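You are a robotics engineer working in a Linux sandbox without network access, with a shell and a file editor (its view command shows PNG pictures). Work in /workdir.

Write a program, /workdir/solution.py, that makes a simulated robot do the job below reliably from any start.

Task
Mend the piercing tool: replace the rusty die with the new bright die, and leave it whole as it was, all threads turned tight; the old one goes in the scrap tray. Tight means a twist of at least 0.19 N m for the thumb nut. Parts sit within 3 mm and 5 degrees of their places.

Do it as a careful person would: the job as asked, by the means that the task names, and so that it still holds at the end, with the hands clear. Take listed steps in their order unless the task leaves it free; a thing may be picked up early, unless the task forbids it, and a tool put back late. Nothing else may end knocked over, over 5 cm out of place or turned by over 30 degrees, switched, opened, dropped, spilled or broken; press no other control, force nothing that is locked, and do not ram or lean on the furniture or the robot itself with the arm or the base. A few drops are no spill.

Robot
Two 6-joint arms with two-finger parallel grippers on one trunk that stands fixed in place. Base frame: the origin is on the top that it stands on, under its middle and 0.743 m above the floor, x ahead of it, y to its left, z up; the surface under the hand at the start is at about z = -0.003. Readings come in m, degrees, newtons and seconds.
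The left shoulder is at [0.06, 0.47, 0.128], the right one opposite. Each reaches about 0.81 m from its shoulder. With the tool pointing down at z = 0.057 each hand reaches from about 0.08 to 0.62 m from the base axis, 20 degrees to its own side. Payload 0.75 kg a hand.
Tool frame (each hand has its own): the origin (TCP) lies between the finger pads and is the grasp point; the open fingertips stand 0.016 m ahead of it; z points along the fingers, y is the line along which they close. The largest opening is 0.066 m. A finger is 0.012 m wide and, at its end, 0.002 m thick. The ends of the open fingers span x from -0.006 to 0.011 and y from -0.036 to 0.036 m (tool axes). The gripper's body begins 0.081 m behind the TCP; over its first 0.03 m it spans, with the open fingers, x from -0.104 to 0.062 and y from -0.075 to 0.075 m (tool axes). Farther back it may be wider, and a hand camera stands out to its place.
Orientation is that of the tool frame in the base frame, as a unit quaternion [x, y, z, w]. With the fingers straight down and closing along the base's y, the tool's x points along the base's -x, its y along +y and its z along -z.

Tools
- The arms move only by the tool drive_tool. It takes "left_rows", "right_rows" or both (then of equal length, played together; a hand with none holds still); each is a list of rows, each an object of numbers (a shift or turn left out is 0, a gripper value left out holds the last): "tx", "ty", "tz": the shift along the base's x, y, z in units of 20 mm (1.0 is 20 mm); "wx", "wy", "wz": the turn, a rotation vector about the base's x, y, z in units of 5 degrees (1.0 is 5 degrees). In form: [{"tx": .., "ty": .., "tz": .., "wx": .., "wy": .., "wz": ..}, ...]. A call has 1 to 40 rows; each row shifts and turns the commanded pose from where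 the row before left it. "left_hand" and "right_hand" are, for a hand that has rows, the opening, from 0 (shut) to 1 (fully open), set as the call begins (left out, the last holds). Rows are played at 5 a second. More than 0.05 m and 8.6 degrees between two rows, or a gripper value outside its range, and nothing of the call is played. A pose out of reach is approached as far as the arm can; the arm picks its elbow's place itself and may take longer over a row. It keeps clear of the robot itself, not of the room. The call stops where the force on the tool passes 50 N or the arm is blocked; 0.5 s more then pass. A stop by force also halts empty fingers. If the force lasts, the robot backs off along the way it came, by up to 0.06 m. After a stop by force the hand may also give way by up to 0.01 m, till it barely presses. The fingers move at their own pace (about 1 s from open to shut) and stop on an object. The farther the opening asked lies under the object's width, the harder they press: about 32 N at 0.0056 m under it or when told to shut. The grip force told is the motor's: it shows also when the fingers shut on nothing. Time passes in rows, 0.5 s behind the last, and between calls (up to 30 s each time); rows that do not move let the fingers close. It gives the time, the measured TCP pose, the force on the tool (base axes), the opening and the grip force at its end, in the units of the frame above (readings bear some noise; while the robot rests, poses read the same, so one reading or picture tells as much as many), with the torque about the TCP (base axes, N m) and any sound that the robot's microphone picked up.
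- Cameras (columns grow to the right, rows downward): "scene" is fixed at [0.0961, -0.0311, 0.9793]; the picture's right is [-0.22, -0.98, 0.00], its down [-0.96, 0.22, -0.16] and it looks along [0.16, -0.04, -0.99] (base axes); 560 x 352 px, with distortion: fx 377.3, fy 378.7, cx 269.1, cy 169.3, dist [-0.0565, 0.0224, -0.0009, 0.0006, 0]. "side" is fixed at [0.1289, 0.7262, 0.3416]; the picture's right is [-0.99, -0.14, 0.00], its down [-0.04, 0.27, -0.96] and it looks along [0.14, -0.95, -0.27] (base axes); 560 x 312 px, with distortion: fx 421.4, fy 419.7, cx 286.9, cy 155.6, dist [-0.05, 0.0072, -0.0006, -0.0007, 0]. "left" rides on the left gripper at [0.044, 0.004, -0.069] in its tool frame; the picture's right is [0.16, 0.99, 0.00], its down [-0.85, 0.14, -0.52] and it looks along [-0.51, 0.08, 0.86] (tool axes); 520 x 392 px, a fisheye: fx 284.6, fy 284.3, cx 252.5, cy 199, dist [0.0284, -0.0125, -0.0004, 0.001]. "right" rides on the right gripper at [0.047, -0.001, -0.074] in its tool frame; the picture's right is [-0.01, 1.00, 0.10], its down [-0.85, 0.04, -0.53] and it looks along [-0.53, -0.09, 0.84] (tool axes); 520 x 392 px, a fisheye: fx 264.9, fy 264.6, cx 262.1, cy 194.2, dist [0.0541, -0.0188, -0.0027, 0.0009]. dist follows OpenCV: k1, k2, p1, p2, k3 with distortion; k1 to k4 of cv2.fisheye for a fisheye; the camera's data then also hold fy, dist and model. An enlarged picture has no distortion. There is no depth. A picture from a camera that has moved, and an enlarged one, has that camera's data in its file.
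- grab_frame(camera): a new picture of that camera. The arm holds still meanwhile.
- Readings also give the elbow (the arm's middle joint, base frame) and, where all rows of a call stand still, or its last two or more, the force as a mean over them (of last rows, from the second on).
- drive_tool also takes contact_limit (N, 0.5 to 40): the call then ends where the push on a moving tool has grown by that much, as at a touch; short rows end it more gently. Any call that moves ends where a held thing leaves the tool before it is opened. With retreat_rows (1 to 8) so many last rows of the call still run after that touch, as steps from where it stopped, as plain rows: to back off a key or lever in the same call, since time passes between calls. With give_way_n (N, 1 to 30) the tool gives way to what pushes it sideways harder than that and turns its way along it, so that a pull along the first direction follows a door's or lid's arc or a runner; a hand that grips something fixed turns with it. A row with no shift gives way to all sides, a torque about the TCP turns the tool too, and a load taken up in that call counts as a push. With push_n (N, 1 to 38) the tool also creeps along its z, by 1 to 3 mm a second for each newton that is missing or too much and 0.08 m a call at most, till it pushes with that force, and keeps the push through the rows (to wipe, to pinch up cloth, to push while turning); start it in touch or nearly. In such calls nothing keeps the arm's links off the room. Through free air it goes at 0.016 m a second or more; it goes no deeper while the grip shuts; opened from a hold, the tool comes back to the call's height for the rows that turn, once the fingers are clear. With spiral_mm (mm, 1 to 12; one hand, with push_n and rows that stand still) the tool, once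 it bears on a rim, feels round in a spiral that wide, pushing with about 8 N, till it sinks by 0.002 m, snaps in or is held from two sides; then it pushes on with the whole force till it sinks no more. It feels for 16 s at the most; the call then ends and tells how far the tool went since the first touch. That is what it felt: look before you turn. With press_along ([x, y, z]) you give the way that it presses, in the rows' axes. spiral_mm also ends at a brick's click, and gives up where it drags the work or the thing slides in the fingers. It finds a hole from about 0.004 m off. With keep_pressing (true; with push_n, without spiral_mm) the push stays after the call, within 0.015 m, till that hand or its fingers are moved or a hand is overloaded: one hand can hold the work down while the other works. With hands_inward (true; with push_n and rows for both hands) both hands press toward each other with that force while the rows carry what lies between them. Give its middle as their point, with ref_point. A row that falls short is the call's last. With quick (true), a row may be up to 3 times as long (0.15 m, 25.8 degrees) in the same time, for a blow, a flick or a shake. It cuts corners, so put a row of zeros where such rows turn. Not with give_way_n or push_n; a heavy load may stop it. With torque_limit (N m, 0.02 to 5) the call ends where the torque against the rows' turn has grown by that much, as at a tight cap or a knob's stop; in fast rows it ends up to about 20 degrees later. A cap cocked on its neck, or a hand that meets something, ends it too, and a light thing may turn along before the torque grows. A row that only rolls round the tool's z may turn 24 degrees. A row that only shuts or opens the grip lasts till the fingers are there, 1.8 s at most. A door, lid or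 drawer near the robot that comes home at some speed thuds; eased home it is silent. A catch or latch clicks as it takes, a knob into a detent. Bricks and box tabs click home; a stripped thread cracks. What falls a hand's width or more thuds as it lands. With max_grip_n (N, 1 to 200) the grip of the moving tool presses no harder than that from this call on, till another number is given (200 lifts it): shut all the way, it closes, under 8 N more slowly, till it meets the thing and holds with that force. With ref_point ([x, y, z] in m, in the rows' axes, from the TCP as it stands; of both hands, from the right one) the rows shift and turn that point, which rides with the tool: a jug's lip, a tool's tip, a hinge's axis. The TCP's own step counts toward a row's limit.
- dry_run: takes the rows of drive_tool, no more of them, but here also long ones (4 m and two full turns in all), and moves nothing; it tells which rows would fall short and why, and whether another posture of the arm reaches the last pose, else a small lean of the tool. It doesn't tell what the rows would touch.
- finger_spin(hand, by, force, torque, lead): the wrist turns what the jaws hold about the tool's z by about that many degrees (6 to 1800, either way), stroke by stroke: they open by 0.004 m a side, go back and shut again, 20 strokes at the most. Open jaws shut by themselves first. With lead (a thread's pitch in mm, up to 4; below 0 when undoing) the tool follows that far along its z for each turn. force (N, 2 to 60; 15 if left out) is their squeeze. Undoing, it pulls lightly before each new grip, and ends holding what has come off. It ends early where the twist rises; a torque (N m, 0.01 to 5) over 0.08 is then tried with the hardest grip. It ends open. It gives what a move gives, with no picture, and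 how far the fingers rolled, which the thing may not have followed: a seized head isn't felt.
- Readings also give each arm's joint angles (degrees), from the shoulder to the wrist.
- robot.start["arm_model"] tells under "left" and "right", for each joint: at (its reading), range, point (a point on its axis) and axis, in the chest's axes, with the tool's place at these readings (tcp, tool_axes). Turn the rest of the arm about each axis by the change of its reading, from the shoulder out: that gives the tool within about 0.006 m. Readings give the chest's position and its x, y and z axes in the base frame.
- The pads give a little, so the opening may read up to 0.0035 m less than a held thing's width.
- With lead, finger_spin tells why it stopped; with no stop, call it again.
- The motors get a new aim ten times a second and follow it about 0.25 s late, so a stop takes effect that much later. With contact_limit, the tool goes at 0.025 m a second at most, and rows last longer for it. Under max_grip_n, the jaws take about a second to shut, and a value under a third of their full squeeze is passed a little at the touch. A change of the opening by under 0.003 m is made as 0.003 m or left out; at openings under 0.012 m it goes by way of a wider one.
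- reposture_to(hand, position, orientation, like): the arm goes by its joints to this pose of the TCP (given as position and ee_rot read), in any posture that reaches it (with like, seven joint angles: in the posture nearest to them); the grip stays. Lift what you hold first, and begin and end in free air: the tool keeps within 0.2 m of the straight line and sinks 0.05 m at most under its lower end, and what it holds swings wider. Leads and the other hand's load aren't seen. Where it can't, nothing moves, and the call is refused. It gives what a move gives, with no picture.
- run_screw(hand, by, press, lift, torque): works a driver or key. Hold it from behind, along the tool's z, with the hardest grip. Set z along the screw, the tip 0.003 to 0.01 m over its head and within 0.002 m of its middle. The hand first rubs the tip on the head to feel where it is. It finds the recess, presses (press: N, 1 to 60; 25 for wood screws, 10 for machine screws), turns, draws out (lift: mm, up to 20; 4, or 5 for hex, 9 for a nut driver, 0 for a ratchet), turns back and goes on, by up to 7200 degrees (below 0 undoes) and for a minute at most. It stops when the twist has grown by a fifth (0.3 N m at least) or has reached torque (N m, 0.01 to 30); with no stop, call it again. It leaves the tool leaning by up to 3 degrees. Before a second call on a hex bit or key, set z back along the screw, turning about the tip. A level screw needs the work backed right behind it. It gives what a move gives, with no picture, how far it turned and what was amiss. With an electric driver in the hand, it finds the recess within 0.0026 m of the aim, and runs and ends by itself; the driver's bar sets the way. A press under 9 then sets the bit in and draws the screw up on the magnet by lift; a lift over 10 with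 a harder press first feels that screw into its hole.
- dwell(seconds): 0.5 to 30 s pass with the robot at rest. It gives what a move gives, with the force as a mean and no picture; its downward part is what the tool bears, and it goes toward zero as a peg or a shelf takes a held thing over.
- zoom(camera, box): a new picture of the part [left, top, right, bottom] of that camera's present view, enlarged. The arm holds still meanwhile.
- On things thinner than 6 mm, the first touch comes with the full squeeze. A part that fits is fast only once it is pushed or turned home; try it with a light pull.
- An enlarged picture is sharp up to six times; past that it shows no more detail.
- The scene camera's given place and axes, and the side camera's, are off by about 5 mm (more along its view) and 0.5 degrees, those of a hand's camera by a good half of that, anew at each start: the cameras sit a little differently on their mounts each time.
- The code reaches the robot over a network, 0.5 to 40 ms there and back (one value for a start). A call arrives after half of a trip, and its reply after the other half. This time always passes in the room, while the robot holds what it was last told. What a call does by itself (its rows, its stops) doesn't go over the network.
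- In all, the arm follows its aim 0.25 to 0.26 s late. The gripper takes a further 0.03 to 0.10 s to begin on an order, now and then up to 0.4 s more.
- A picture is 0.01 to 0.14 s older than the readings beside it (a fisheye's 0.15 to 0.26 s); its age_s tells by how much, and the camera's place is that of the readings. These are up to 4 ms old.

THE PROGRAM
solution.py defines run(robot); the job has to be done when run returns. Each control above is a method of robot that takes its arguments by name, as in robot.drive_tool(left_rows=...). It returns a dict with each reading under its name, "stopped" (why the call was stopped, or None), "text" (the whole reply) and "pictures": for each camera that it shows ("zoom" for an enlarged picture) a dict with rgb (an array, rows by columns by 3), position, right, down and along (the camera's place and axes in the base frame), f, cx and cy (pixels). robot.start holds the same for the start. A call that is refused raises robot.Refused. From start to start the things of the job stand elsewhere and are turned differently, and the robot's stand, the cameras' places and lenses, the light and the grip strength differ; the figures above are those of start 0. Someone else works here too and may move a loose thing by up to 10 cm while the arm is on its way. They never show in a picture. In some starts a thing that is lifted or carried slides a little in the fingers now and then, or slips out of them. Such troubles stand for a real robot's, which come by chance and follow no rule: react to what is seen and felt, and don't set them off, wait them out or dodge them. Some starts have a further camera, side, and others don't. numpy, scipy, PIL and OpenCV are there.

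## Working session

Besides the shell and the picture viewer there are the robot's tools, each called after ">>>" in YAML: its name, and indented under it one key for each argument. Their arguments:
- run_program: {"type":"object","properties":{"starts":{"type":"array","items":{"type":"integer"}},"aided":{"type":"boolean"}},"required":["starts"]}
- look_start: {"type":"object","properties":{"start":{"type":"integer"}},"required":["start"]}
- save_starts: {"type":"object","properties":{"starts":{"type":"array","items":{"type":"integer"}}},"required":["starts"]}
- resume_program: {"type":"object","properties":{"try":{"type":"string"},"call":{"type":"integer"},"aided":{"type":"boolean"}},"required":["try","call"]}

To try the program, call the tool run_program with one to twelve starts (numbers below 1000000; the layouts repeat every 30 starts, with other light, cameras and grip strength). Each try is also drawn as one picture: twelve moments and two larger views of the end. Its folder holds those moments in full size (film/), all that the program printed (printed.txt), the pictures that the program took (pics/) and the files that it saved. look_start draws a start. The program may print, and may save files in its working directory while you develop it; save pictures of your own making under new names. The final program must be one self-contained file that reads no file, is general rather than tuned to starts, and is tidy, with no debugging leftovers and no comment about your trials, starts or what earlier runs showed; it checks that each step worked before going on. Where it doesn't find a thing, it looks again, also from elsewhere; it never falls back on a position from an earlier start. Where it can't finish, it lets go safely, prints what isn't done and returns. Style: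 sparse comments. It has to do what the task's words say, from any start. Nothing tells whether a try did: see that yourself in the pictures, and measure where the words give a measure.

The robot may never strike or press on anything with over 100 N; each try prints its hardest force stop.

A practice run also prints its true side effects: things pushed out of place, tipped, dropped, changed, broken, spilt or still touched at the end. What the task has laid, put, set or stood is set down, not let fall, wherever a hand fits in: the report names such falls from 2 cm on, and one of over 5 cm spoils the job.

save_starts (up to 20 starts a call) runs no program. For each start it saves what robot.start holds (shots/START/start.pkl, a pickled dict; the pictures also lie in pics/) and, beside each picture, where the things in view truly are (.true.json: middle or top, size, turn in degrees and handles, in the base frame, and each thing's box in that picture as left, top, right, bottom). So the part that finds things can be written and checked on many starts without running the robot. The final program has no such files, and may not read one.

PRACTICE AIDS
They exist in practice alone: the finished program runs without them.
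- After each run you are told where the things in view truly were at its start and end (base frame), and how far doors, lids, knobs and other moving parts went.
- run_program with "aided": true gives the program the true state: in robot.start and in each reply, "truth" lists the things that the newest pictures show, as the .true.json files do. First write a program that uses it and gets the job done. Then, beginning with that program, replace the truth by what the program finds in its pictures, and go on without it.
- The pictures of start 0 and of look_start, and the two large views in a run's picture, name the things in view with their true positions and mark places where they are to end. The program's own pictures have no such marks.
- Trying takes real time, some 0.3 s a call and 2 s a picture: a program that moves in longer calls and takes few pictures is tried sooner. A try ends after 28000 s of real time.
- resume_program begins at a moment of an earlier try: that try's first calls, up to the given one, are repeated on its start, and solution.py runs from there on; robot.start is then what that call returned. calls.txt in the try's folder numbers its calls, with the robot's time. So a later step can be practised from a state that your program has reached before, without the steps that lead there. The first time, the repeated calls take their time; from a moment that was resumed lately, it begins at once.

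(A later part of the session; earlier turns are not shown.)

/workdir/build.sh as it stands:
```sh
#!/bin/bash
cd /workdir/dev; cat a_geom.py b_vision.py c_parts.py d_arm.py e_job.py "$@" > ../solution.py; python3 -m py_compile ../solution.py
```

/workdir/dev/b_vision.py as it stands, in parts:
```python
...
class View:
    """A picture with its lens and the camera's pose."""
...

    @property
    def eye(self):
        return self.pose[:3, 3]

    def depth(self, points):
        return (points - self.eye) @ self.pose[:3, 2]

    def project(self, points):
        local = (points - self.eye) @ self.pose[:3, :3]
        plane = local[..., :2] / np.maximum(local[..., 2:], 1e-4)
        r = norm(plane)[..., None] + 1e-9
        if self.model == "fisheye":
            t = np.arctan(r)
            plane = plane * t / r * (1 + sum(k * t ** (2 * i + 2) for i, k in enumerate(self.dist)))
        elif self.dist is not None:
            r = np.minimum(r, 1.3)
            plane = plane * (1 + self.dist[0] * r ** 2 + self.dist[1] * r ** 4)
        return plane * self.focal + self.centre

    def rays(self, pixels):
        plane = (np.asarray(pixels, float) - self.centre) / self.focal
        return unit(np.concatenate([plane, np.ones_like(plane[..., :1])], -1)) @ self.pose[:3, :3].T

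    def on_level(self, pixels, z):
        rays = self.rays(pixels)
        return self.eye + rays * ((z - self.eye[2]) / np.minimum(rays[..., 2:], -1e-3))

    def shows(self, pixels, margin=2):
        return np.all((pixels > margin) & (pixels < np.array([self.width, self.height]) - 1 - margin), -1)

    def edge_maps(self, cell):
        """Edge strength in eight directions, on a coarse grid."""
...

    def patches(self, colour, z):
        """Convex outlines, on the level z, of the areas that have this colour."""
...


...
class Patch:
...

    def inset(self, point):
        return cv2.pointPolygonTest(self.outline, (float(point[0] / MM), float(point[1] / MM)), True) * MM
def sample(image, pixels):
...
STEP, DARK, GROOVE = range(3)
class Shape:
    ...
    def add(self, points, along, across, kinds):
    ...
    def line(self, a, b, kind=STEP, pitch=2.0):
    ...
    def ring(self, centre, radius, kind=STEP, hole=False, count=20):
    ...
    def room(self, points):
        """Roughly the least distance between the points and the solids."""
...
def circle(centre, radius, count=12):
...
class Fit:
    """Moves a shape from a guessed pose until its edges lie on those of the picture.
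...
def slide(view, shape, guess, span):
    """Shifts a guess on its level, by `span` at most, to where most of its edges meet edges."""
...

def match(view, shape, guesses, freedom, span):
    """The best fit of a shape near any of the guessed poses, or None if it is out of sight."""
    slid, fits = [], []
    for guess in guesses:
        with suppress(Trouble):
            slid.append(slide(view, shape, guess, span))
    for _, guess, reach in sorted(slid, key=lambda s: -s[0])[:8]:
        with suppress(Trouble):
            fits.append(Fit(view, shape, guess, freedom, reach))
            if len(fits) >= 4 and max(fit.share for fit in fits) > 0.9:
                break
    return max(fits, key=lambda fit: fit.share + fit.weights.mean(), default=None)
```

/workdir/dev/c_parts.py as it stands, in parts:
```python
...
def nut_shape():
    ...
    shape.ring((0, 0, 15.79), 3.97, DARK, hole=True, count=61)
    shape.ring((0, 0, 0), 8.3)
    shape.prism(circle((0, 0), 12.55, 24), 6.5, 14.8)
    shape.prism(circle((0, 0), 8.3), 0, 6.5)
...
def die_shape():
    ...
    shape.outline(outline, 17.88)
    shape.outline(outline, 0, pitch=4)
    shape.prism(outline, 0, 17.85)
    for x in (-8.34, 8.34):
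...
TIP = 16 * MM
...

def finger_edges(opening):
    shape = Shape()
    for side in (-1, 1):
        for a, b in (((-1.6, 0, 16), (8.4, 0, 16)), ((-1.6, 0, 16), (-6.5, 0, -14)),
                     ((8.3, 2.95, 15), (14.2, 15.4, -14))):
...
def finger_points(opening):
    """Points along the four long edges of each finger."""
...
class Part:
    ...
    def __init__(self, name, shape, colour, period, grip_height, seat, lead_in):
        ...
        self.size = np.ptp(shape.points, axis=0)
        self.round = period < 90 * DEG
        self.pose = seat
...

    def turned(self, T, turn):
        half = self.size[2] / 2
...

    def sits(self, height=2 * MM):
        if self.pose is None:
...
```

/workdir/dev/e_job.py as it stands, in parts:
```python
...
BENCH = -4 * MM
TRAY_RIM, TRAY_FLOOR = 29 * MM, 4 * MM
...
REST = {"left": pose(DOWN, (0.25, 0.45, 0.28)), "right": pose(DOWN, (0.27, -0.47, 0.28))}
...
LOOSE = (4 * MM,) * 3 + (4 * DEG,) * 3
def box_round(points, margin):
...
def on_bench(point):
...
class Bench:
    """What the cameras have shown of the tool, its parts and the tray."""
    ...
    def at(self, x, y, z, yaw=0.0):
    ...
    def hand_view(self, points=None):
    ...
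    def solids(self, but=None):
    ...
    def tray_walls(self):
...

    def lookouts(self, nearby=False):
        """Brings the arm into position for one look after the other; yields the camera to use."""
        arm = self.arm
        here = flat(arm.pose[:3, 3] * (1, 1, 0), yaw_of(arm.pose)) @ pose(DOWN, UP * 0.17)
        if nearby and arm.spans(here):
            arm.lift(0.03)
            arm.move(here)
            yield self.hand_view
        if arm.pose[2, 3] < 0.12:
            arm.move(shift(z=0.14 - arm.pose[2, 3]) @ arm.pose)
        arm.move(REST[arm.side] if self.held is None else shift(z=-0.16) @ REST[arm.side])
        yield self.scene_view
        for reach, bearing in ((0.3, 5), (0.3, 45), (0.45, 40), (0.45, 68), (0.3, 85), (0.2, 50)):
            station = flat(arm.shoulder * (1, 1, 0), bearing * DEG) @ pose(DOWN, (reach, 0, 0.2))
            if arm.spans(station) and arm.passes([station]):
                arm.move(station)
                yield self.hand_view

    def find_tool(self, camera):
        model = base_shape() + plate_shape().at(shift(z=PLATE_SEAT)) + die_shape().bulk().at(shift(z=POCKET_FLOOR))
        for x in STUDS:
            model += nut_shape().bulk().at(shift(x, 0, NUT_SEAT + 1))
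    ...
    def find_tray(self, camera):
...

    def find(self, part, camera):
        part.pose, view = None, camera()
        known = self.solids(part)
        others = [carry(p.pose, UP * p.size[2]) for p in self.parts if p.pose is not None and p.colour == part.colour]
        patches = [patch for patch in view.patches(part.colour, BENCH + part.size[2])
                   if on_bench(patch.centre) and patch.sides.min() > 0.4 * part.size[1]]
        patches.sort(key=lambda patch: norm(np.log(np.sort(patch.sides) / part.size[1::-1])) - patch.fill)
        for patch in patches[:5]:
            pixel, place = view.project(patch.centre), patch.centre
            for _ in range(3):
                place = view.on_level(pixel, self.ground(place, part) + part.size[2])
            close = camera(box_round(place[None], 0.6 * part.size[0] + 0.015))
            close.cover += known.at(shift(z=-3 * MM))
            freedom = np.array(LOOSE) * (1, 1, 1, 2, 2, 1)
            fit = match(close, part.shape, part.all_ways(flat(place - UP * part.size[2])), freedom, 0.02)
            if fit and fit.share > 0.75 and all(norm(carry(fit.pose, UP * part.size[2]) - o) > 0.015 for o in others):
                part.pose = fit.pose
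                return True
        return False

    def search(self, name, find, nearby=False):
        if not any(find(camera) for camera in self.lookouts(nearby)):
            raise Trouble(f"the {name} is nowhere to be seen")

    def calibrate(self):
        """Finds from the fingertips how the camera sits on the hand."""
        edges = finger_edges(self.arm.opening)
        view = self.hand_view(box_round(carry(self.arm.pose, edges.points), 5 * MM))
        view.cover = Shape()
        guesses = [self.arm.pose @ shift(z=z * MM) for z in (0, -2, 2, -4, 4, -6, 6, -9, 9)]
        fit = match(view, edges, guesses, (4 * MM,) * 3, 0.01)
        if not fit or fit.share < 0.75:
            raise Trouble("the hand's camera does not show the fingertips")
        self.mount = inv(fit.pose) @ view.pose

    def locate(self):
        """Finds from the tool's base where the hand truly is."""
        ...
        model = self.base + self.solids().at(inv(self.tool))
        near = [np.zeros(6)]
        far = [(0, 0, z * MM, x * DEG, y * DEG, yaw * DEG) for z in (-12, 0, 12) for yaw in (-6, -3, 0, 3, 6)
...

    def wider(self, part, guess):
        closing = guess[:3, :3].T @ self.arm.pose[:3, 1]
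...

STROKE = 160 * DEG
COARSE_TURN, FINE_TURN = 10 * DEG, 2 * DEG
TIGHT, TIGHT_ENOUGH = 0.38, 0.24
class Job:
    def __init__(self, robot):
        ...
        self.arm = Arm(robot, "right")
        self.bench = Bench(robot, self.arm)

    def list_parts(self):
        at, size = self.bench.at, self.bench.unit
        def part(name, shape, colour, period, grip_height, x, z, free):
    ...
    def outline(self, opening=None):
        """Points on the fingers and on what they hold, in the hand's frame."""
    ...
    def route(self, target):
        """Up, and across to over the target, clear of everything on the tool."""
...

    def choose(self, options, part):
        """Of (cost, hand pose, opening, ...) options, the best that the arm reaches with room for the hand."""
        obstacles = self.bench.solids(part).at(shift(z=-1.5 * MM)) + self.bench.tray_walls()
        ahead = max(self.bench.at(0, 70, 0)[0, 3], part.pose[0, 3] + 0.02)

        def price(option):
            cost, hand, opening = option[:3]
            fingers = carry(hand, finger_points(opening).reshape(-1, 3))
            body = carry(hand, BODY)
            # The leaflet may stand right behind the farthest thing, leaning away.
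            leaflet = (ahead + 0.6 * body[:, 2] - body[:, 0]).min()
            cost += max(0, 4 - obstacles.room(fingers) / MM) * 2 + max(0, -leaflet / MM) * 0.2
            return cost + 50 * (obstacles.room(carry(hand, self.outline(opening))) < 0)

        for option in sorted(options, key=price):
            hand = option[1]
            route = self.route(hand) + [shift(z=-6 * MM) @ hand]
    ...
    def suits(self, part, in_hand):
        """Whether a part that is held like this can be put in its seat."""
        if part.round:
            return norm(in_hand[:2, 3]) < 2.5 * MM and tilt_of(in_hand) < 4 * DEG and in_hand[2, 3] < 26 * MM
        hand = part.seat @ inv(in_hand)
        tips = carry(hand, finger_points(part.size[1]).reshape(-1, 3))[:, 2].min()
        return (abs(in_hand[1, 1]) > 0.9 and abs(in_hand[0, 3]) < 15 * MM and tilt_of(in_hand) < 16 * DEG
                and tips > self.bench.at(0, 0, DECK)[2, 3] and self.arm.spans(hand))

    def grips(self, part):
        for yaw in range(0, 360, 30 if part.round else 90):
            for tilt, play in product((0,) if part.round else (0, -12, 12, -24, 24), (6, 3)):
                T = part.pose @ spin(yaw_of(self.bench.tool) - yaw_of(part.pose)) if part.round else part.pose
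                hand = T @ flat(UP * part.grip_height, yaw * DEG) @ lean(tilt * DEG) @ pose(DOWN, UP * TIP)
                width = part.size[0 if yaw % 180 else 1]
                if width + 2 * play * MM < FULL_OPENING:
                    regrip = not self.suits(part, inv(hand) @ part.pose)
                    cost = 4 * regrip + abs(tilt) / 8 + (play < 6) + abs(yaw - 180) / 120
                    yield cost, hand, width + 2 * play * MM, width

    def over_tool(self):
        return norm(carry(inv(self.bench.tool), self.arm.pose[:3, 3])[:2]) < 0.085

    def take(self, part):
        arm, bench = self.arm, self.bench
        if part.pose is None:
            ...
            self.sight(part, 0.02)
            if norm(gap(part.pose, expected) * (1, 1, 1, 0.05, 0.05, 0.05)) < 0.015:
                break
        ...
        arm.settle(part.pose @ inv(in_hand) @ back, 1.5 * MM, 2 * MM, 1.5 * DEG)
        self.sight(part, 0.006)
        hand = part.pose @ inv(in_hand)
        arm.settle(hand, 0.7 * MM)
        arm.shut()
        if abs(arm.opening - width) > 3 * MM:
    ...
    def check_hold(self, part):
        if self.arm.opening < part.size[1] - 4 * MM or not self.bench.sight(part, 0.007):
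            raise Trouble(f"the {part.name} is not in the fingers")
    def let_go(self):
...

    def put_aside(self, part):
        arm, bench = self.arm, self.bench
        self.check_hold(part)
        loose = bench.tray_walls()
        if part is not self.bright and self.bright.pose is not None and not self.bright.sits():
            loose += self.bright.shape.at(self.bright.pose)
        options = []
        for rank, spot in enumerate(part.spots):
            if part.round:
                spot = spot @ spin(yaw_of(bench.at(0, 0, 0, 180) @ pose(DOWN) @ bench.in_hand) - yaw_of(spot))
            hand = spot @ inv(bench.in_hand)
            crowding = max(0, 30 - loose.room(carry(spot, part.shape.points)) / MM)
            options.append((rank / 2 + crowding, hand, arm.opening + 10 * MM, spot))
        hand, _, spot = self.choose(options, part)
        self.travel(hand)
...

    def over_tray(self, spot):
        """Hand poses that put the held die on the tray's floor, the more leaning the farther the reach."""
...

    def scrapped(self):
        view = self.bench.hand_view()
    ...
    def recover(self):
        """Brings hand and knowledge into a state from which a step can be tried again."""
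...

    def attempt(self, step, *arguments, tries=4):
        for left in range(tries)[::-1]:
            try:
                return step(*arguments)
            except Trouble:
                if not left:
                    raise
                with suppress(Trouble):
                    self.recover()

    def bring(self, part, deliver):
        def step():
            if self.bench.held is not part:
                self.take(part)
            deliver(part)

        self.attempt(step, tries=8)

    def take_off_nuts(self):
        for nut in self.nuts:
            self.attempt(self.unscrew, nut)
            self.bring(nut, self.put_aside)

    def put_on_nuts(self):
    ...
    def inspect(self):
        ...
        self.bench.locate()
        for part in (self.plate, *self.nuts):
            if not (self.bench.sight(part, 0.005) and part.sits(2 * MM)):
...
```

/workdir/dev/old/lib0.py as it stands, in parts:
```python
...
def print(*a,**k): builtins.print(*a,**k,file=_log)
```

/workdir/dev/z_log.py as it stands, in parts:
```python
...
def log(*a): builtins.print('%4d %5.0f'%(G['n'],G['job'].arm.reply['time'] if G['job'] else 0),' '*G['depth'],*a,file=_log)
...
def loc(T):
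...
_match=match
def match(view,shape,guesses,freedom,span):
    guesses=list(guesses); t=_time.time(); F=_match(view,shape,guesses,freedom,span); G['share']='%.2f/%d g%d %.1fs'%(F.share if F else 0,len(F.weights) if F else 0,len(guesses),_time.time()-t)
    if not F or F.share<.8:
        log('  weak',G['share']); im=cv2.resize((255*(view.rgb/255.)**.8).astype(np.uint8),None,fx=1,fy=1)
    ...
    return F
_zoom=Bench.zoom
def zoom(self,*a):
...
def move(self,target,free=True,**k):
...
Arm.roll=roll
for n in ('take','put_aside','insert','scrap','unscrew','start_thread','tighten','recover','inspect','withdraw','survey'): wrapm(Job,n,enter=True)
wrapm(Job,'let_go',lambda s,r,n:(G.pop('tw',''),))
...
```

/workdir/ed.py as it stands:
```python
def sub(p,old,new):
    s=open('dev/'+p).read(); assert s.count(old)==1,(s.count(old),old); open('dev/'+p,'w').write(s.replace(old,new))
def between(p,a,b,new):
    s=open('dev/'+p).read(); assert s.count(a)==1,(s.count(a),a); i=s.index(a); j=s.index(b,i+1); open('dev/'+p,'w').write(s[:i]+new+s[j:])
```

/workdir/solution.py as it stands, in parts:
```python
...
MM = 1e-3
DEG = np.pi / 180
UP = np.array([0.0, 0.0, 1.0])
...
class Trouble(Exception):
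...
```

View /workdir/m1.png

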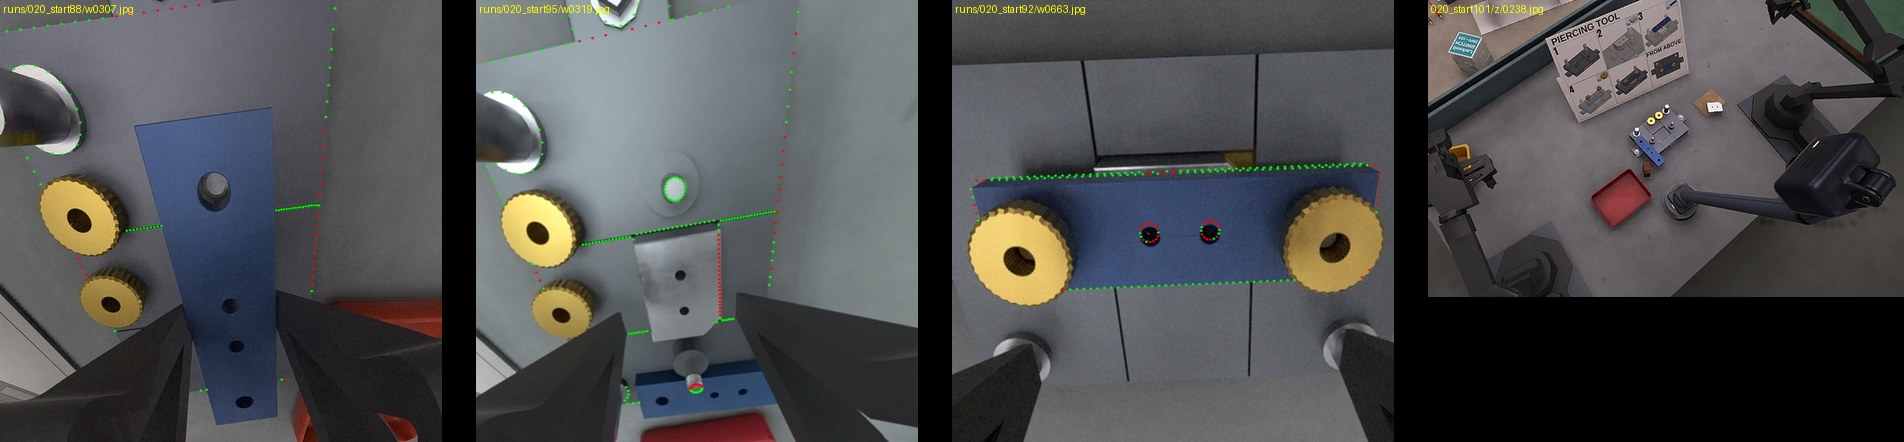

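```bash
cd /workdir && cp -r dev dev_020 && python3 - <<'E'
from ed import *
# vision
sub('b_vision.py','''    def patches(self, colour, z):''','''    def saturation(self, points):
        colour = np.median(sample(self.rgb.astype(np.float32), self.project(points)), 0)
        return 1 - colour.min() / (colour.max() + 1e-6)

    def patches(self, colour, z):''')
sub('b_vision.py','''    def inset(self, point):''','''    def innermost(self):
        grid = carry(self.pose, np.array(list(product(range(-30, 31, 5), range(-30, 31, 5), [0]))) * MM)
        return max(grid, key=lambda point: self.inset(point) - 0.2 * norm(point - self.centre))

    def inset(self, point):''')
between('b_vision.py','def match(view','    return max(fits','''def match(view, shape, guesses, freedom, span):
    """The best fit of a shape near any of the guessed poses, or None if it is out of sight."""
    guesses, slid, fits = list(guesses), [], []
    for guess in guesses:
        with suppress(Trouble):
            slid.append(slide(view, shape, guess, span))
    for _, guess, reach in [(0, guesses[0], 10)] + sorted(slid, key=lambda s: -s[0])[:8 + len(slid) // 40]:
        with suppress(Trouble):
            fits.append(Fit(view, shape, guess, freedom, reach))
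''')
# parts
sub('c_parts.py','''    shape.ring((0, 0, 0), 8.3)
''','''    shape.ring((0, 0, 0), 3.97, DARK, hole=True, count=40)
    shape.ring((0, 0, 0), 8.3, count=60)
''')
sub('c_parts.py','''    shape.outline(outline, 0, pitch=4)
''','''    shape.outline(outline, 0, pitch=3)
    for corner in outline:
        shape.line((*corner, 0), (*corner, 17.88), pitch=3)
''')
between('c_parts.py','BODY = ','\n\n\ndef finger_edges','''PAD = 5 * MM
BODY = np.array([(x, y * (90 - 0.58 * abs(x)), -81) for x in np.linspace(-104, 62, 11) for y in np.linspace(-1, 1, 9)]) * MM''')
between('c_parts.py','    def turned(self, T, turn):','    def sits(self','''    @property
    def upright(self):
        return self.pose[2, 2] > np.cos(35 * DEG)

    def turned(self, T, turn):
        return T @ shift(*self.middle) @ turn @ shift(*-self.middle)

    def all_ways(self, T):
        count = int(self.period / ((2 if self.round else 6) * DEG))
        return [T @ spin(self.period * k / count) for k in range(count)]

    def attitudes(self, fallen):
        """The ways in which the part may be turned as it lies."""
        if not fallen:
            return self.all_ways(np.eye(4))
        tilts = np.arange(1, 8) * 22.5 * DEG
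        sides = [spin(k * 90 * DEG) for k in range(4 if self.period > np.pi else 2)]
        return self.all_ways(lean(np.pi)) + [spin(yaw * DEG) @ lean(tilt) @ side
                                             for yaw, tilt, side in product(range(0, 360, 9), tilts, sides)]

    def widths(self, yaw):
        """The level directions in which fingers can close on the part, and its width along each."""
        T = self.pose
        if self.round:
            T = T @ spin(np.arctan2(T[2, 1], T[2, 0]) if tilt_of(T) > 10 * DEG else yaw - yaw_of(T))
            ways = [(np.r_[way, 0], self.size[0]) for way in circle((0, 0), 1)]
        else:
            ways = zip(np.r_[np.eye(3), -np.eye(3)], np.tile(self.size, 2))
        return [(T[:3, :3] @ way, width, way[1]) for way, width in ways if abs(T[2, :3] @ way) < 0.5]

''')
sub('c_parts.py',"        self.round = period","        self.middle = UP * self.size[2] / 2\n        self.round = period")
# bench
between('e_job.py','    def lookouts(self','    def find_tool','''    def lookouts(self, nearby=False):
        """Brings the arm into position for one look after the other; yields the camera to use."""
        arm = self.arm

        def visit(reach, bearing):
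            station = flat(arm.shoulder * (1, 1, 0), bearing) @ pose(DOWN, (reach, 0, 0.16))
            if arm.spans(station) and arm.passes([station]):
                arm.move(station, opening=None if self.held else FULL_OPENING)
                yield self.hand_view

        if arm.pose[2, 3] < 0.12:
            arm.move(shift(z=0.125 - arm.pose[2, 3]) @ arm.pose)
        if nearby:
            here = arm.pose[:3, 3]
            yield from visit(np.clip(norm((here - arm.shoulder)[:2]), 0.2, 0.5), arm.bearing(here))
        arm.move(REST[arm.side] if self.held is None else shift(z=-0.16) @ REST[arm.side])
        yield self.scene_view
        for reach, bearing in ((0.3, 5), (0.3, 45), (0.45, 40), (0.48, 68), (0.3, 85), (0.2, 50)):
            yield from visit(reach, bearing * DEG)

''')
between('e_job.py','    def find(self, part, camera):','    def search(self','''    def find(self, part, camera):
        part.pose, view, close_ups = None, camera(), {}
        patches = [patch for patch in view.patches(part.colour, BENCH + part.size[2])
                   if on_bench(patch.centre) and patch.sides.min() > 0.3 * part.size[1]]
        patches.sort(key=lambda patch: norm(np.log(np.sort(patch.sides) / part.size[1::-1])) - patch.fill)
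        for patch in patches[:5]:
            pixel, place = view.project(patch.centre), patch.centre
            for _ in range(3):
                ground = self.ground(place, part)
                place = view.on_level(pixel, ground + 0.7 * part.size[2])
            close = camera(box_round(place[None], 0.6 * part.size[0] + 0.015))
            close.cover += self.solids(part).at(shift(z=-3 * MM))

            def guesses(fallen):
                for T in part.attitudes(fallen):
                    height = -carry(T, part.shape.points - part.middle)[:, 2].min()
                    yield pose(T, view.on_level(pixel, ground + height)) @ shift(*-part.middle)

            freedom = np.array(LOOSE) * (1, 1, 1, 2, 2, 2)
            fit = best_fit((match(close, part.shape, guesses(fallen), freedom, 0.02) for fallen in (0, 1)), 0.97)
            if self.recognises(part, close, fit):
                return True
        return False

    def recognises(self, part, view, fit):
        """Takes a fit as the part's pose unless it is poor or shows the part's twin."""
        if not fit or fit.share < 0.7:
            return False
        middle = carry(fit.pose, part.middle)
        tinted = view.saturation((fit.edges.points + middle) / 2) > 0.3
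        if self.solids(part).room(middle[None]) < -2 * MM or part.colour == ("bright" if tinted else "rust"):
            return False
        part.pose = fit.pose
        return True

''')
sub('e_job.py',"part.pose, view, close_ups = None, camera(), {}","part.pose, view = None, camera()")
between('e_job.py','        near = [np.zeros(6)]','    def wider(self','''        far = (moved(self.tool, (0, 0, z * MM, x * DEG, y * DEG, yaw * DEG)) for z in (0, -12, 12)
               for yaw in (0, -3, 3, -6, 6, -9, 9) for x, y in product((0, -4, 4), repeat=2))
        searches = ([self.tool], np.array(LOOSE) * 0.3, 0.008), (far, LOOSE, 0.04)
        fit = best_fit((match(view, model, *search) for search in searches), 0.75)
        if not fit or fit.share < 0.55:
            raise Trouble("the hand's camera does not show the tool")
        self.arm.error = gap(self.tool @ inv(fit.pose) @ hand, self.arm.read)

    def sight(self, part, span=0.01):
        """Measures the pose of a part near where it is thought to be."""
        guess = self.arm.pose @ self.in_hand if part is self.held else part.pose
        view = self.hand_view(box_round(carry(guess, part.shape.points), span * 0.7))
        view.cover += self.solids(part).at(shift(z=-1 * MM))
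        near = part.all_ways(guess) if part.round else [guess @ spin(turn * DEG) for turn in (0, -4, 4)]
        fits = (match(view, part.shape, guesses, LOOSE, span) for guesses in (near, self.wider(part, guess)))
        if not self.recognises(part, view, best_fit(fits, 0.86)):
            return False
        if part is self.held:
            self.in_hand = inv(self.arm.pose) @ part.pose
        return True

''')
s=open('dev/b_vision.py').read().rstrip('\n')+'''


def best_fit(fits, enough):
    """Goes through ever wider searches until one fits well enough; a later one has to be clearly better."""
    best = None
    for fit in filter(None, fits):
        if best is None or fit.share > best.share + 0.03:
            best = fit
        if best.share > enough:
            break
    return best
'''
open('dev/b_vision.py','w').write(s)
# job
between('e_job.py','    def choose(self','        for option in sorted','''    def choose(self, options, part):
        """Of (cost, hand pose, opening, ...) options, the best that the arm reaches with room for the hand."""
        obstacles = self.bench.solids(part).at(shift(z=-1.5 * MM)) + self.bench.tray_walls()
        ahead = max(self.bench.at(0, 70, 0)[0, 3], part.pose[0, 3] + 0.02)

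        def price(option):
            cost, hand, opening = option[:3]
            fingers, body = carry(hand, finger_points(opening).reshape(-1, 3)), carry(hand, BODY)
            # The leaflet may stand right behind the farthest thing, leaning away.
            leaflet = (ahead + 0.6 * body[:, 2] - body[:, 0]).min()
            cost += max(0, 4 - obstacles.room(fingers) / MM) * 2 + max(0, -leaflet / MM) * 0.2
            cost += 50 * (obstacles.room(carry(hand, self.outline(opening))) < 0)
            cost += 200 * (min(obstacles.room(body), body[:, 2].min() - BENCH) < 8 * MM)
            return cost + self.setbacks * self.chance.random()

''')
between('e_job.py','    def grips(self, part):','    def over_tool','''    def grips(self, part):
        top, lowest = part.pose[:3, 2], carry(part.pose, part.shape.points)[:, 2].min()
        to_turn = not part.upright and part is not self.rusty
        tilts = LEANS if to_turn else (0,) if part.round else np.array([0, -12, 12, -24, 24]) * DEG
        for (axis, width, facing), tilt, play in product(part.widths(yaw_of(self.bench.tool)), tilts, (6, 3)):
            opening = width + 2 * play * MM
            if opening > FULL_OPENING or (to_turn and (rot(-axis * tilt) @ top)[2] < top[2] + 0.1):
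                continue
            up = top if part.upright else unit(UP - axis * axis[2])
            frame = pose(np.c_[np.cross(axis, up), axis, up], carry(part.pose, UP * (part.grip_height + PAD)))
            hand = frame @ lean(tilt) @ pose(DOWN, (4 * MM * abs(tilt), 0, TIP - PAD))
            hand[2, 3] += max(0, lowest + 1 * MM - carry(hand, finger_points(width))[..., 2].min())
            regrip = not self.suits(part, inv(hand) @ part.pose)
            yield 4 * regrip + 7 * abs(tilt) + 5 * tilt_of(hand) + (play < 6) + 0.75 * facing, hand, opening, width

''')
between('e_job.py','            if norm(gap(part.pose, expected)','        self.sight(part, 0.006)','''            if part.round:
                expected = expected @ spin(yaw_of(inv(expected) @ part.pose))
            if norm(gap(part.pose, expected) * (1, 1, 1, 0.03, 0.03, 0.03)) < 7 * MM:
                break
        else:
            raise Trouble(f"the {part.name} does not keep its place")
        hand, expected = part.pose @ inv(expected) @ hand, part.pose
        clear = carry(inv(hand) @ part.pose, part.shape.points)[:, 2].min() - TIP - 8 * MM
        arm.settle(hand @ shift(z=clear), 1.5 * MM, 2 * MM, 1.5 * DEG)
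''')
sub('e_job.py','''        hand = part.pose @ inv(in_hand)
        arm.settle(hand, 0.7 * MM)
''','''        arm.settle(part.drift(expected) @ hand, 0.7 * MM)
''')
between('e_job.py','''            if part.round:
                expected = expected''','''        clear = carry''','''            planned, hand = hand, part.drift(expected) @ hand
            if norm(gap(hand, planned) * (1, 1, 1, 0.03, 0.03, 0.03)) < 7 * MM:
                break
        else:
            raise Trouble(f"the {part.name} does not keep its place")
        expected = part.pose
''')
sub('c_parts.py','''    def turned(self, T, turn):''','''    def drift(self, before):
        """The motion from an earlier pose to the present one, without a round part's turn about its axis."""
        return self.pose @ inv(before @ spin(self.round * yaw_of(inv(before) @ self.pose)))

    def turned(self, T, turn):''')
sub('e_job.py',"if self.arm.opening < part.size[1] - 4 * MM or not","if self.arm.opening < 8 * MM or not")
between('e_job.py','        loose = bench.tray_walls()','        hand, _, spot','''        options = []
        for rank, spot in enumerate(part.spots):
            if part.round:
                spot = spot @ spin(yaw_of(bench.at(0, 0, 0, 180) @ pose(DOWN) @ bench.in_hand) - yaw_of(spot))
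            crowding = self.crowding(carry(spot, part.shape.points), 30 * MM)
            options.append((rank / 2 + crowding, spot @ inv(bench.in_hand), arm.opening + 10 * MM, spot))
''')
sub('e_job.py','''    def put_aside(self, part):''','''    def crowding(self, points, wanted):
        """By how many millimetres the points are too near the tray or the waiting bright die."""
        loose, die = self.bench.tray_walls(), self.bright
        if die is not self.bench.held and die.pose is not None and not die.sits():
            loose += die.shape.at(die.pose)
        return max(0, wanted - loose.room(points)) / MM

    def put_aside(self, part):''')
between('e_job.py','    def over_tray(self, spot):','    def scrapped','''    def bearing_on(self, spot, yaw, tilt):
        """The pose in which a hand that is turned and leant like this sets its load on the spot."""
        hand = spin(yaw) @ lean(tilt) @ pose(DOWN)
        load = carry(hand @ self.bench.in_hand, self.bench.held.middle)
        return pose(hand, spot - (*load[:2], carry(hand, self.outline())[:, 2].min()))

    def set_down(self, hand):
        self.travel(hand)
        self.arm.settle(shift(z=14 * MM) @ hand, 4 * MM, 4 * MM, 3 * DEG)
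        self.arm.lower(hand, beyond=15 * MM, push=5)
        self.let_go()
        self.arm.move(shift(z=0.04) @ self.arm.pose)

    def turn_up(self, part):
        """Swings the hand over, so that a part that lay on a wrong face is set down nearer to upright."""
        arm, bench = self.arm, self.bench
        tilt = max(np.linspace(*LEANS, 30), key=lambda tilt: (lean(tilt) @ pose(DOWN) @ bench.in_hand)[2, 2])
        spots = [bench.at(x, y, 0)[:3, 3] for x, y in ((70, -100), (150, -60), (0, -105), (160, 40), (-160, 30))]
        options = [(rank + self.crowding(spot[None], 70 * MM) + abs(np.sin(swing)),
                    self.bearing_on(spot, arm.bearing(spot) + swing, tilt), arm.opening + 10 * MM)
                   for (rank, spot), swing in product(enumerate(spots), np.arange(-5, 6) * 30 * DEG)]
        self.set_down(self.choose(options, part)[0])
        part.pose = None

    def over_tray(self):
        """The hand's pose that puts the held die on the tray's floor, the more leaning the farther the reach."""
        spot = self.bench.tray.innermost() + UP * (TRAY_FLOOR - TRAY_RIM)
        options = [((tilt + abs(swing)) / 10, self.bearing_on(spot, self.arm.bearing(spot) + swing * DEG, -tilt * DEG),
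                    self.arm.opening + 10 * MM) for tilt, swing in product(range(0, 56, 5), (0, -25, 25))]
        return self.choose(options, self.rusty)[0]

    def scrap(self, die):
        bench = self.bench
        self.check_hold(die)
        for _ in range(4):
            expected = bench.tray.centre
            self.travel(self.over_tray())
            if not bench.find_tray(bench.hand_view) or bench.tray.inset(bench.tray.innermost()) < 0.038:
                bench.search("scrap tray", bench.find_tray, nearby=self.setbacks % 2)
            elif norm(bench.tray.centre - expected) < 0.05:
                break
        else:
            raise Trouble("the hand does not get over the scrap tray")
        self.set_down(self.over_tray())
        if not self.scrapped():
            die.pose = None
            raise Trouble("the rusty die is not in the scrap tray")

''')
between('e_job.py','    def attempt(self','    def take_off_nuts','''    def attempt(self, step, *arguments, tries=4):
        for self.setbacks in range(tries):
            try:
                return step(*arguments)
            except Trouble:
                if self.setbacks == tries - 1:
                    raise
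                with suppress(Trouble):
                    self.recover()

    def bring(self, part, deliver):
        def step():
            for _ in range(5):
                if self.bench.held is not part:
                    self.take(part)
                if part.upright or part is self.rusty:
                    return deliver(part)
                self.turn_up(part)
            raise Trouble(f"the {part.name} does not come upright")

        self.attempt(step, tries=10)

''')
sub('e_job.py',"        self.bench = Bench(robot, self.arm)\n","        self.bench = Bench(robot, self.arm)\n        self.setbacks, self.chance = 0, np.random.default_rng(0)\n")
sub('e_job.py',"STROKE = 160 * DEG\n","LEANS = np.array([-45, 37]) * DEG\nSTROKE = 160 * DEG\n")
sub('e_job.py',"for part in (self.plate, *self.nuts):","for part in self.nuts:")
sub('z_log.py',"'withdraw','survey')","'withdraw','survey','turn_up')")
sub('z_log.py',"_zoom=Bench.zoom","_sat=View.saturation\ndef sat(s,p):\n    r=_sat(s,p); G['share']+=' sat %.2f'%r; return r\nView.saturation=sat\n_zoom=Bench.zoom")
sub('z_log.py',"if not F or F.share<.8:","if not F or F.share<.8 or len(guesses)>300:")
E
cat > dev/z_drop.py <<'E'


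_travel=Job.travel; _rng=None; _dropped=set()
def travel(self,target,**k):
    global _rng
    p=self.bench.held
    if _rng is None: _rng=np.random.default_rng(int(self.bench.unit*1e9))
    if p and p.name not in _dropped:
        _dropped.add(p.name); up,over=self.route(target); a=self.arm
        a.move(up,pace=.012); f=_rng.uniform(.3,.8); mid=pose(up,up[:3,3]*(1-f)+f*over[:3,3])@lean(_rng.uniform(-20,20)*DEG)
        if a.spans(mid): a.move(shift(z=.01)@mid)
        log('!! TROUBLE made: let fall',p.name,loc(a.pose)); a.wait(opening=a.opening+.008); a.shut(); raise Trouble('test')
    _travel(self,target,**k)
Job.travel=travel
Job.put_on_nuts=lambda s:None; Job.inspect=lambda s:None
E
cat build.sh; ./build.sh z_log.py z_drop.py; python3 -c "import solution"; tail -3 solution.py
```

```text
#!/bin/bash
cd /workdir/dev; cat a_geom.py b_vision.py c_parts.py d_arm.py e_job.py "$@" > ../solution.py; python3 -m py_compile ../solution.py
    _travel(self,target,**k)
Job.travel=travel
Job.put_on_nuts=lambda s:None; Job.inspect=lambda s:None
```

>>> run_program:
  starts: [90,101,107,108,109,110]
  aided: true

```text
start 90: the program ran to its end; ended at 247 s after 238 calls; force stops 0; side effects: none; picture: runs/021_start90/film.png
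truly, at the start (base frame, m): bright die middle [0.409, -0.205, 0.006], turned 168.0 degrees; stripper plate middle [0.293, -0.108, 0.039], turned -94.0 degrees; thumb nut middle [0.296, -0.068, 0.052], turned -94.0 degrees; thumb nut middle [0.29, -0.147, 0.054], turned 5.0 degrees; rusty die middle [0.293, -0.108, 0.024], turned -94.0 degrees; scrap tray top [0.233, 0.076, 0.001], turned -131.0 degrees; scrap tray middle [0.233, 0.076, 0.012], turned -131.0 degrees; tool leaflet middle [0.607, -0.159, 0.138], turned -101.0 degrees
truly, at the end (base frame, m): bright die middle [0.409, -0.205, 0.006], turned 168.0 degrees; stripper plate middle [0.293, -0.108, 0.039], turned -94.0 degrees; thumb nut middle [0.344, -0.077, 0.028], turned -74.0 degrees; thumb nut middle [0.29, -0.147, 0.054], turned 5.0 degrees; rusty die middle [0.293, -0.108, 0.024], turned -94.0 degrees; scrap tray top [0.233, 0.076, 0.001], turned -131.0 degrees
Stopped: the left thumb nut is not in the fingers. Not done: taking off the thumb nuts; lifting off the stripper plate; putting the rusty die in the scrap tray; fitting the bright die; putting back the stripper plate; tightening the thumb nuts; the last check.

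start 101: the program ran to its end; ended at 259 s after 226 calls; force stops 0; side effects: none; picture: runs/021_start101/film.png
truly, at the start (base frame, m): bright die middle [0.196, -0.283, 0.009], turned 62.0 degrees; stripper plate middle [0.211, -0.077, 0.039], turned -84.0 degrees; thumb nut middle [0.206, -0.036, 0.054], turned -113.0 degrees; thumb nut middle [0.215, -0.118, 0.054], turned -59.0 degrees; rusty die middle [0.211, -0.077, 0.023], turned -84.0 degrees; scrap tray top [0.109, 0.144, 0.0], turned -86.0 degrees; die bench bin middle [0.463, 0.556, 0.026], turned -109.0 degrees; tool leaflet middle [0.474, -0.097, 0.13], turned -96.0 degrees
truly, at the end (base frame, m): bright die middle [0.196, -0.283, 0.009], turned 62.0 degrees; stripper plate middle [0.211, -0.077, 0.039], turned -83.0 degrees; thumb nut middle [0.362, -0.027, 0.004], turned -158.0 degrees; thumb nut middle [0.215, -0.118, 0.054], turned -59.0 degrees; rusty die middle [0.211, -0.077, 0.023], turned -84.0 degrees; scrap tray top [0.109, 0.144, 0.0], turned -86.0 degrees; die bench bin middle [0.463, 0.556, 0.026], turned -109.0 degrees; scrap tray middle [0.109, 0.144, 0.011], turned -86.0 degrees
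Stopped: the left thumb nut is not in the fingers. Not done: taking off the thumb nuts; lifting off the stripper plate; putting the rusty die in the scrap tray; fitting the bright die; putting back the stripper plate; tightening the thumb nuts; the last check.

start 107: the program ran to its end; ended at 238 s after 223 calls; force stops 0; side effects: none; picture: runs/021_start107/film.png
truly, at the start (base frame, m): bright die middle [0.389, -0.23, 0.003], turned -43.0 degrees; stripper plate middle [0.211, -0.143, 0.037], turned -89.0 degrees; thumb nut middle [0.211, -0.102, 0.051], turned 29.0 degrees; thumb nut middle [0.212, -0.185, 0.051], turned -89.0 degrees; rusty die middle [0.211, -0.143, 0.021], turned -89.0 degrees; scrap tray top [0.151, 0.112, -0.002], turned -107.0 degrees; scrap tray middle [0.151, 0.112, 0.009], turned -107.0 degrees; tool leaflet middle [0.568, -0.13, 0.117], turned -92.0 degrees
truly, at the end (base frame, m): bright die middle [0.389, -0.23, 0.003], turned -43.0 degrees; stripper plate middle [0.211, -0.143, 0.037], turned -89.0 degrees; thumb nut middle [0.256, -0.128, 0.026], turned 65.0 degrees; thumb nut middle [0.212, -0.185, 0.051], turned -89.0 degrees; rusty die middle [0.211, -0.143, 0.021], turned -89.0 degrees; scrap tray top [0.151, 0.112, -0.002], turned -107.0 degrees; die bench bin middle [0.543, 0.439, 0.022], turned -120.0 degrees; scrap tray middle [0.151, 0.112, 0.009], turned -107.0 degrees
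Stopped: the left thumb nut is not in the fingers. Not done: taking off the thumb nuts; lifting off the stripper plate; putting the rusty die in the scrap tray; fitting the bright die; putting back the stripper plate; tightening the thumb nuts; the last check.

start 108: the program ran to its end; ended at 372 s after 238 calls; force stops 0; side effects: none; picture: runs/021_start108/film.png
truly, at the start (base frame, m): bright die middle [0.44, -0.303, 0.004], turned -160.0 degrees; stripper plate middle [0.303, -0.151, 0.037], turned -85.0 degrees; thumb nut middle [0.299, -0.111, 0.052], turned -42.0 degrees; thumb nut middle [0.306, -0.191, 0.052], turned -18.0 degrees; rusty die middle [0.303, -0.151, 0.022], turned -85.0 degrees; scrap tray top [0.208, 0.095, -0.001], turned -98.0 degrees; die bench bin middle [0.611, 0.444, 0.023], turned -120.0 degrees; tool leaflet middle [0.603, -0.132, 0.136], turned -86.0 degrees
truly, at the end (base frame, m): bright die middle [0.44, -0.303, 0.004], turned -160.0 degrees; stripper plate middle [0.303, -0.151, 0.037], turned -85.0 degrees; thumb nut middle [0.504, -0.343, 0.008], turned -167.0 degrees; thumb nut middle [0.306, -0.191, 0.052], turned -18.0 degrees; rusty die middle [0.303, -0.151, 0.022], turned -85.0 degrees; scrap tray top [0.208, 0.095, -0.001], turned -98.0 degrees; die bench bin middle [0.611, 0.444, 0.023], turned -120.0 degrees
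Stopped: the left thumb nut is not where it was. Not done: taking off the thumb nuts; lifting off the stripper plate; putting the rusty die in the scrap tray; fitting the bright die; putting back the stripper plate; tightening the thumb nuts; the last check.

start 109: the program ran to its end; ended at 168 s after 137 calls; force stops 0; side effects: none; picture: runs/021_start109/film.png
truly, at the start (base frame, m): bright die middle [0.017, -0.173, 0.004], turned 115.0 degrees; stripper plate middle [0.177, -0.063, 0.038], turned -86.0 degrees; thumb nut middle [0.174, -0.021, 0.053], turned -111.0 degrees; thumb nut middle [0.18, -0.104, 0.052], turned -86.0 degrees; rusty die middle [0.177, -0.063, 0.023], turned -86.0 degrees; scrap tray top [0.16, 0.174, -0.001], turned -87.0 degrees; tool leaflet middle [0.464, -0.12, 0.138], turned -74.0 degrees; scrap tray middle [0.16, 0.174, 0.011], turned -87.0 degrees
truly, at the end (base frame, m): bright die middle [0.017, -0.173, 0.004], turned 115.0 degrees; stripper plate middle [0.177, -0.063, 0.038], turned -86.0 degrees; thumb nut middle [0.206, -0.099, 0.032], turned 67.0 degrees; thumb nut middle [0.18, -0.104, 0.052], turned -86.0 degrees; rusty die middle [0.177, -0.063, 0.023], turned -86.0 degrees; scrap tray top [0.16, 0.174, -0.001], turned -87.0 degrees; die bench bin middle [0.465, 0.525, 0.023], turned -124.0 degrees; scrap tray middle [0.16, 0.174, 0.011], turned -87.0 degrees; tool leaflet middle [0.464, -0.12, 0.138], turned -74.0 degrees
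Stopped: the hand cannot get at the left thumb nut. Not done: taking off the thumb nuts; lifting off the stripper plate; putting the rusty die in the scrap tray; fitting the bright die; putting back the stripper plate; tightening the thumb nuts; the last check.

start 110: the program ran to its end; ended at 441 s after 442 calls; force stops 1, the hardest at 51 N; side effects: none; picture: runs/021_start110/film.png
truly, at the start (base frame, m): bright die middle [0.305, -0.139, 0.003], turned 174.0 degrees; stripper plate middle [0.159, -0.122, 0.036], turned -94.0 degrees; thumb nut middle [0.162, -0.081, 0.05], turned 23.0 degrees; thumb nut middle [0.156, -0.163, 0.05], turned -94.0 degrees; rusty die middle [0.159, -0.122, 0.021], turned -94.0 degrees; scrap tray top [0.202, 0.147, -0.002], turned -103.0 degrees; scrap tray middle [0.202, 0.147, 0.009], turned -103.0 degrees; tool leaflet middle [0.469, -0.241, 0.119], turned -87.0 degrees
truly, at the end (base frame, m): bright die middle [0.308, -0.141, 0.003], turned 172.0 degrees; stripper plate middle [0.159, -0.122, 0.036], turned -94.0 degrees; thumb nut middle [0.213, -0.127, 0.025], turned 75.0 degrees; thumb nut middle [0.191, -0.154, 0.025], turned 82.0 degrees; rusty die middle [0.159, -0.122, 0.021], turned -94.0 degrees; scrap tray top [0.202, 0.147, -0.002], turned -103.0 degrees; tool leaflet middle [0.469, -0.241, 0.119], turned -87.0 degrees; scrap tray middle [0.202, 0.147, 0.009], turned -103.0 degrees; die bench bin middle [0.585, 0.471, 0.023], turned -100.0 degrees
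Stopped: the hand does not get to its place. Not done: taking off the thumb nuts; lifting off the stripper plate; putting the rusty die in the scrap tray; fitting the bright die; putting back the stripper plate; tightening the thumb nuts; the last check.
```

```bash
cd /workdir && cat > rep2.py <<'E'
import sys,glob,re
for f in sorted(glob.glob(f'runs/{sys.argv[1]}*/log.txt')):
    print('==',f[5:-8]); last=None; n=0
    for l in open(f):
        if re.search(r'TROUBLE|find .* True|> turn_up',l) and int(l.split()[0])>20:
            t=re.sub(r'!! TROUBLE |thumb | g\d+ [\d.]+s|\| hand.*|stripper |\(stopped in row \d+ \(right hand\): |; the comm.*| True','',' '.join(l.split()[2:])); t=re.sub(r'(let fall \w+( nut| die)?).*',r'\1',t)
            if t!=last and n<int(sys.argv[2]): print(' ',l.split()[0],t[:130]); n+=1
            last=t
E
python3 rep2.py 021 14
```

```text
== 021_start101
  79 made: let fall left nut
  82 in put_aside left nut : test 
  94 find left nut 0.88/474 sat 0.50 [37. -2. 54.9] yaw 81.2 tilt 0.2
  99 in take left nut : the left nut is not where it was 
  109 find left nut 0.80/390 sat 0.75 [-44.4 152.6 16.4] yaw 84.3 tilt 179.9
  115 in take left nut : the left nut is not where it was 
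  124 find left nut 0.74/379 sat 0.79 [-43.3 155.7 -5.1] yaw 84.7 tilt 0.2
  153 in put_aside left nut : the left nut is not in the fingers 
== 021_start107
  91 made: let fall left nut
  94 in put_aside left nut : test 
  103 find left nut 0.81/369 sat 0.66 [-31.3 33.1 17.8] yaw 89.3 tilt 0.3
  135 in settle : the hand does not get to its place 
  160 in put_aside left nut : the left nut is not in the fingers 
== 021_start108
  71 made: let fall left nut
  74 in put_aside left nut : test 
  86 find left nut 0.75/469 sat 0.45 [38.5 -1.3 52.9] yaw 89.6 tilt 0.1
  91 in take left nut : the left nut is not where it was 
  104 find left nut 0.75/469 sat 0.45 [38.6 -1.3 52.9] yaw 89.5 tilt 0.1
  109 in take left nut : the left nut is not where it was 
  122 find left nut 0.75/469 sat 0.45 [38.6 -1.3 52.8] yaw 89.4 tilt 0.1
  127 in take left nut : the left nut is not where it was 
  140 find left nut 0.75/470 sat 0.45 [38.6 -1.3 52.8] yaw 89.6 tilt 0.1
  145 in take left nut : the left nut is not where it was 
  158 find left nut 0.75/469 sat 0.45 [38.5 -1.3 52.9] yaw 89.6 tilt 0.1
  163 in take left nut : the left nut is not where it was 
  176 find left nut 0.75/469 sat 0.45 [38.6 -1.3 52.8] yaw 89.6 tilt 0.0
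  181 in take left nut : the left nut is not where it was 
== 021_start109
  94 made: let fall left nut
  97 in put_aside left nut : test 
  110 find left nut 0.78/491 sat 0.63 [ 2.5 263.8 3.2] yaw -146.6 tilt 28.4
  110 in choose left nut : the hand cannot get at the left nut 
== 021_start110
  86 made: let fall left nut
  89 in put_aside left nut : test 
  98 find left nut 0.38/459 sat 0.63 [-20. 108.4 -0.7] yaw 98.9 tilt 0.1
  193 made: let fall right nut
  196 in put_aside right nut : test 
  205 find right nut 0.66/474 sat 0.64 [31.6 35.3 23.1] yaw 99.7 tilt 0.2
  229 in settle : a move ended early the force on the tool passed its limit at 51 N (the readings are from after the stop)
  246 in settle : the hand does not get to its place 
== 021_start90
  108 made: let fall left nut
  111 in put_aside left nut : test 
  120 find left nut 0.76/370 sat 0.83 [-29.2 59.2 17.3] yaw 101.9 tilt 0.3
  149 in put_aside left nut : the left nut is not in the fingers 
```

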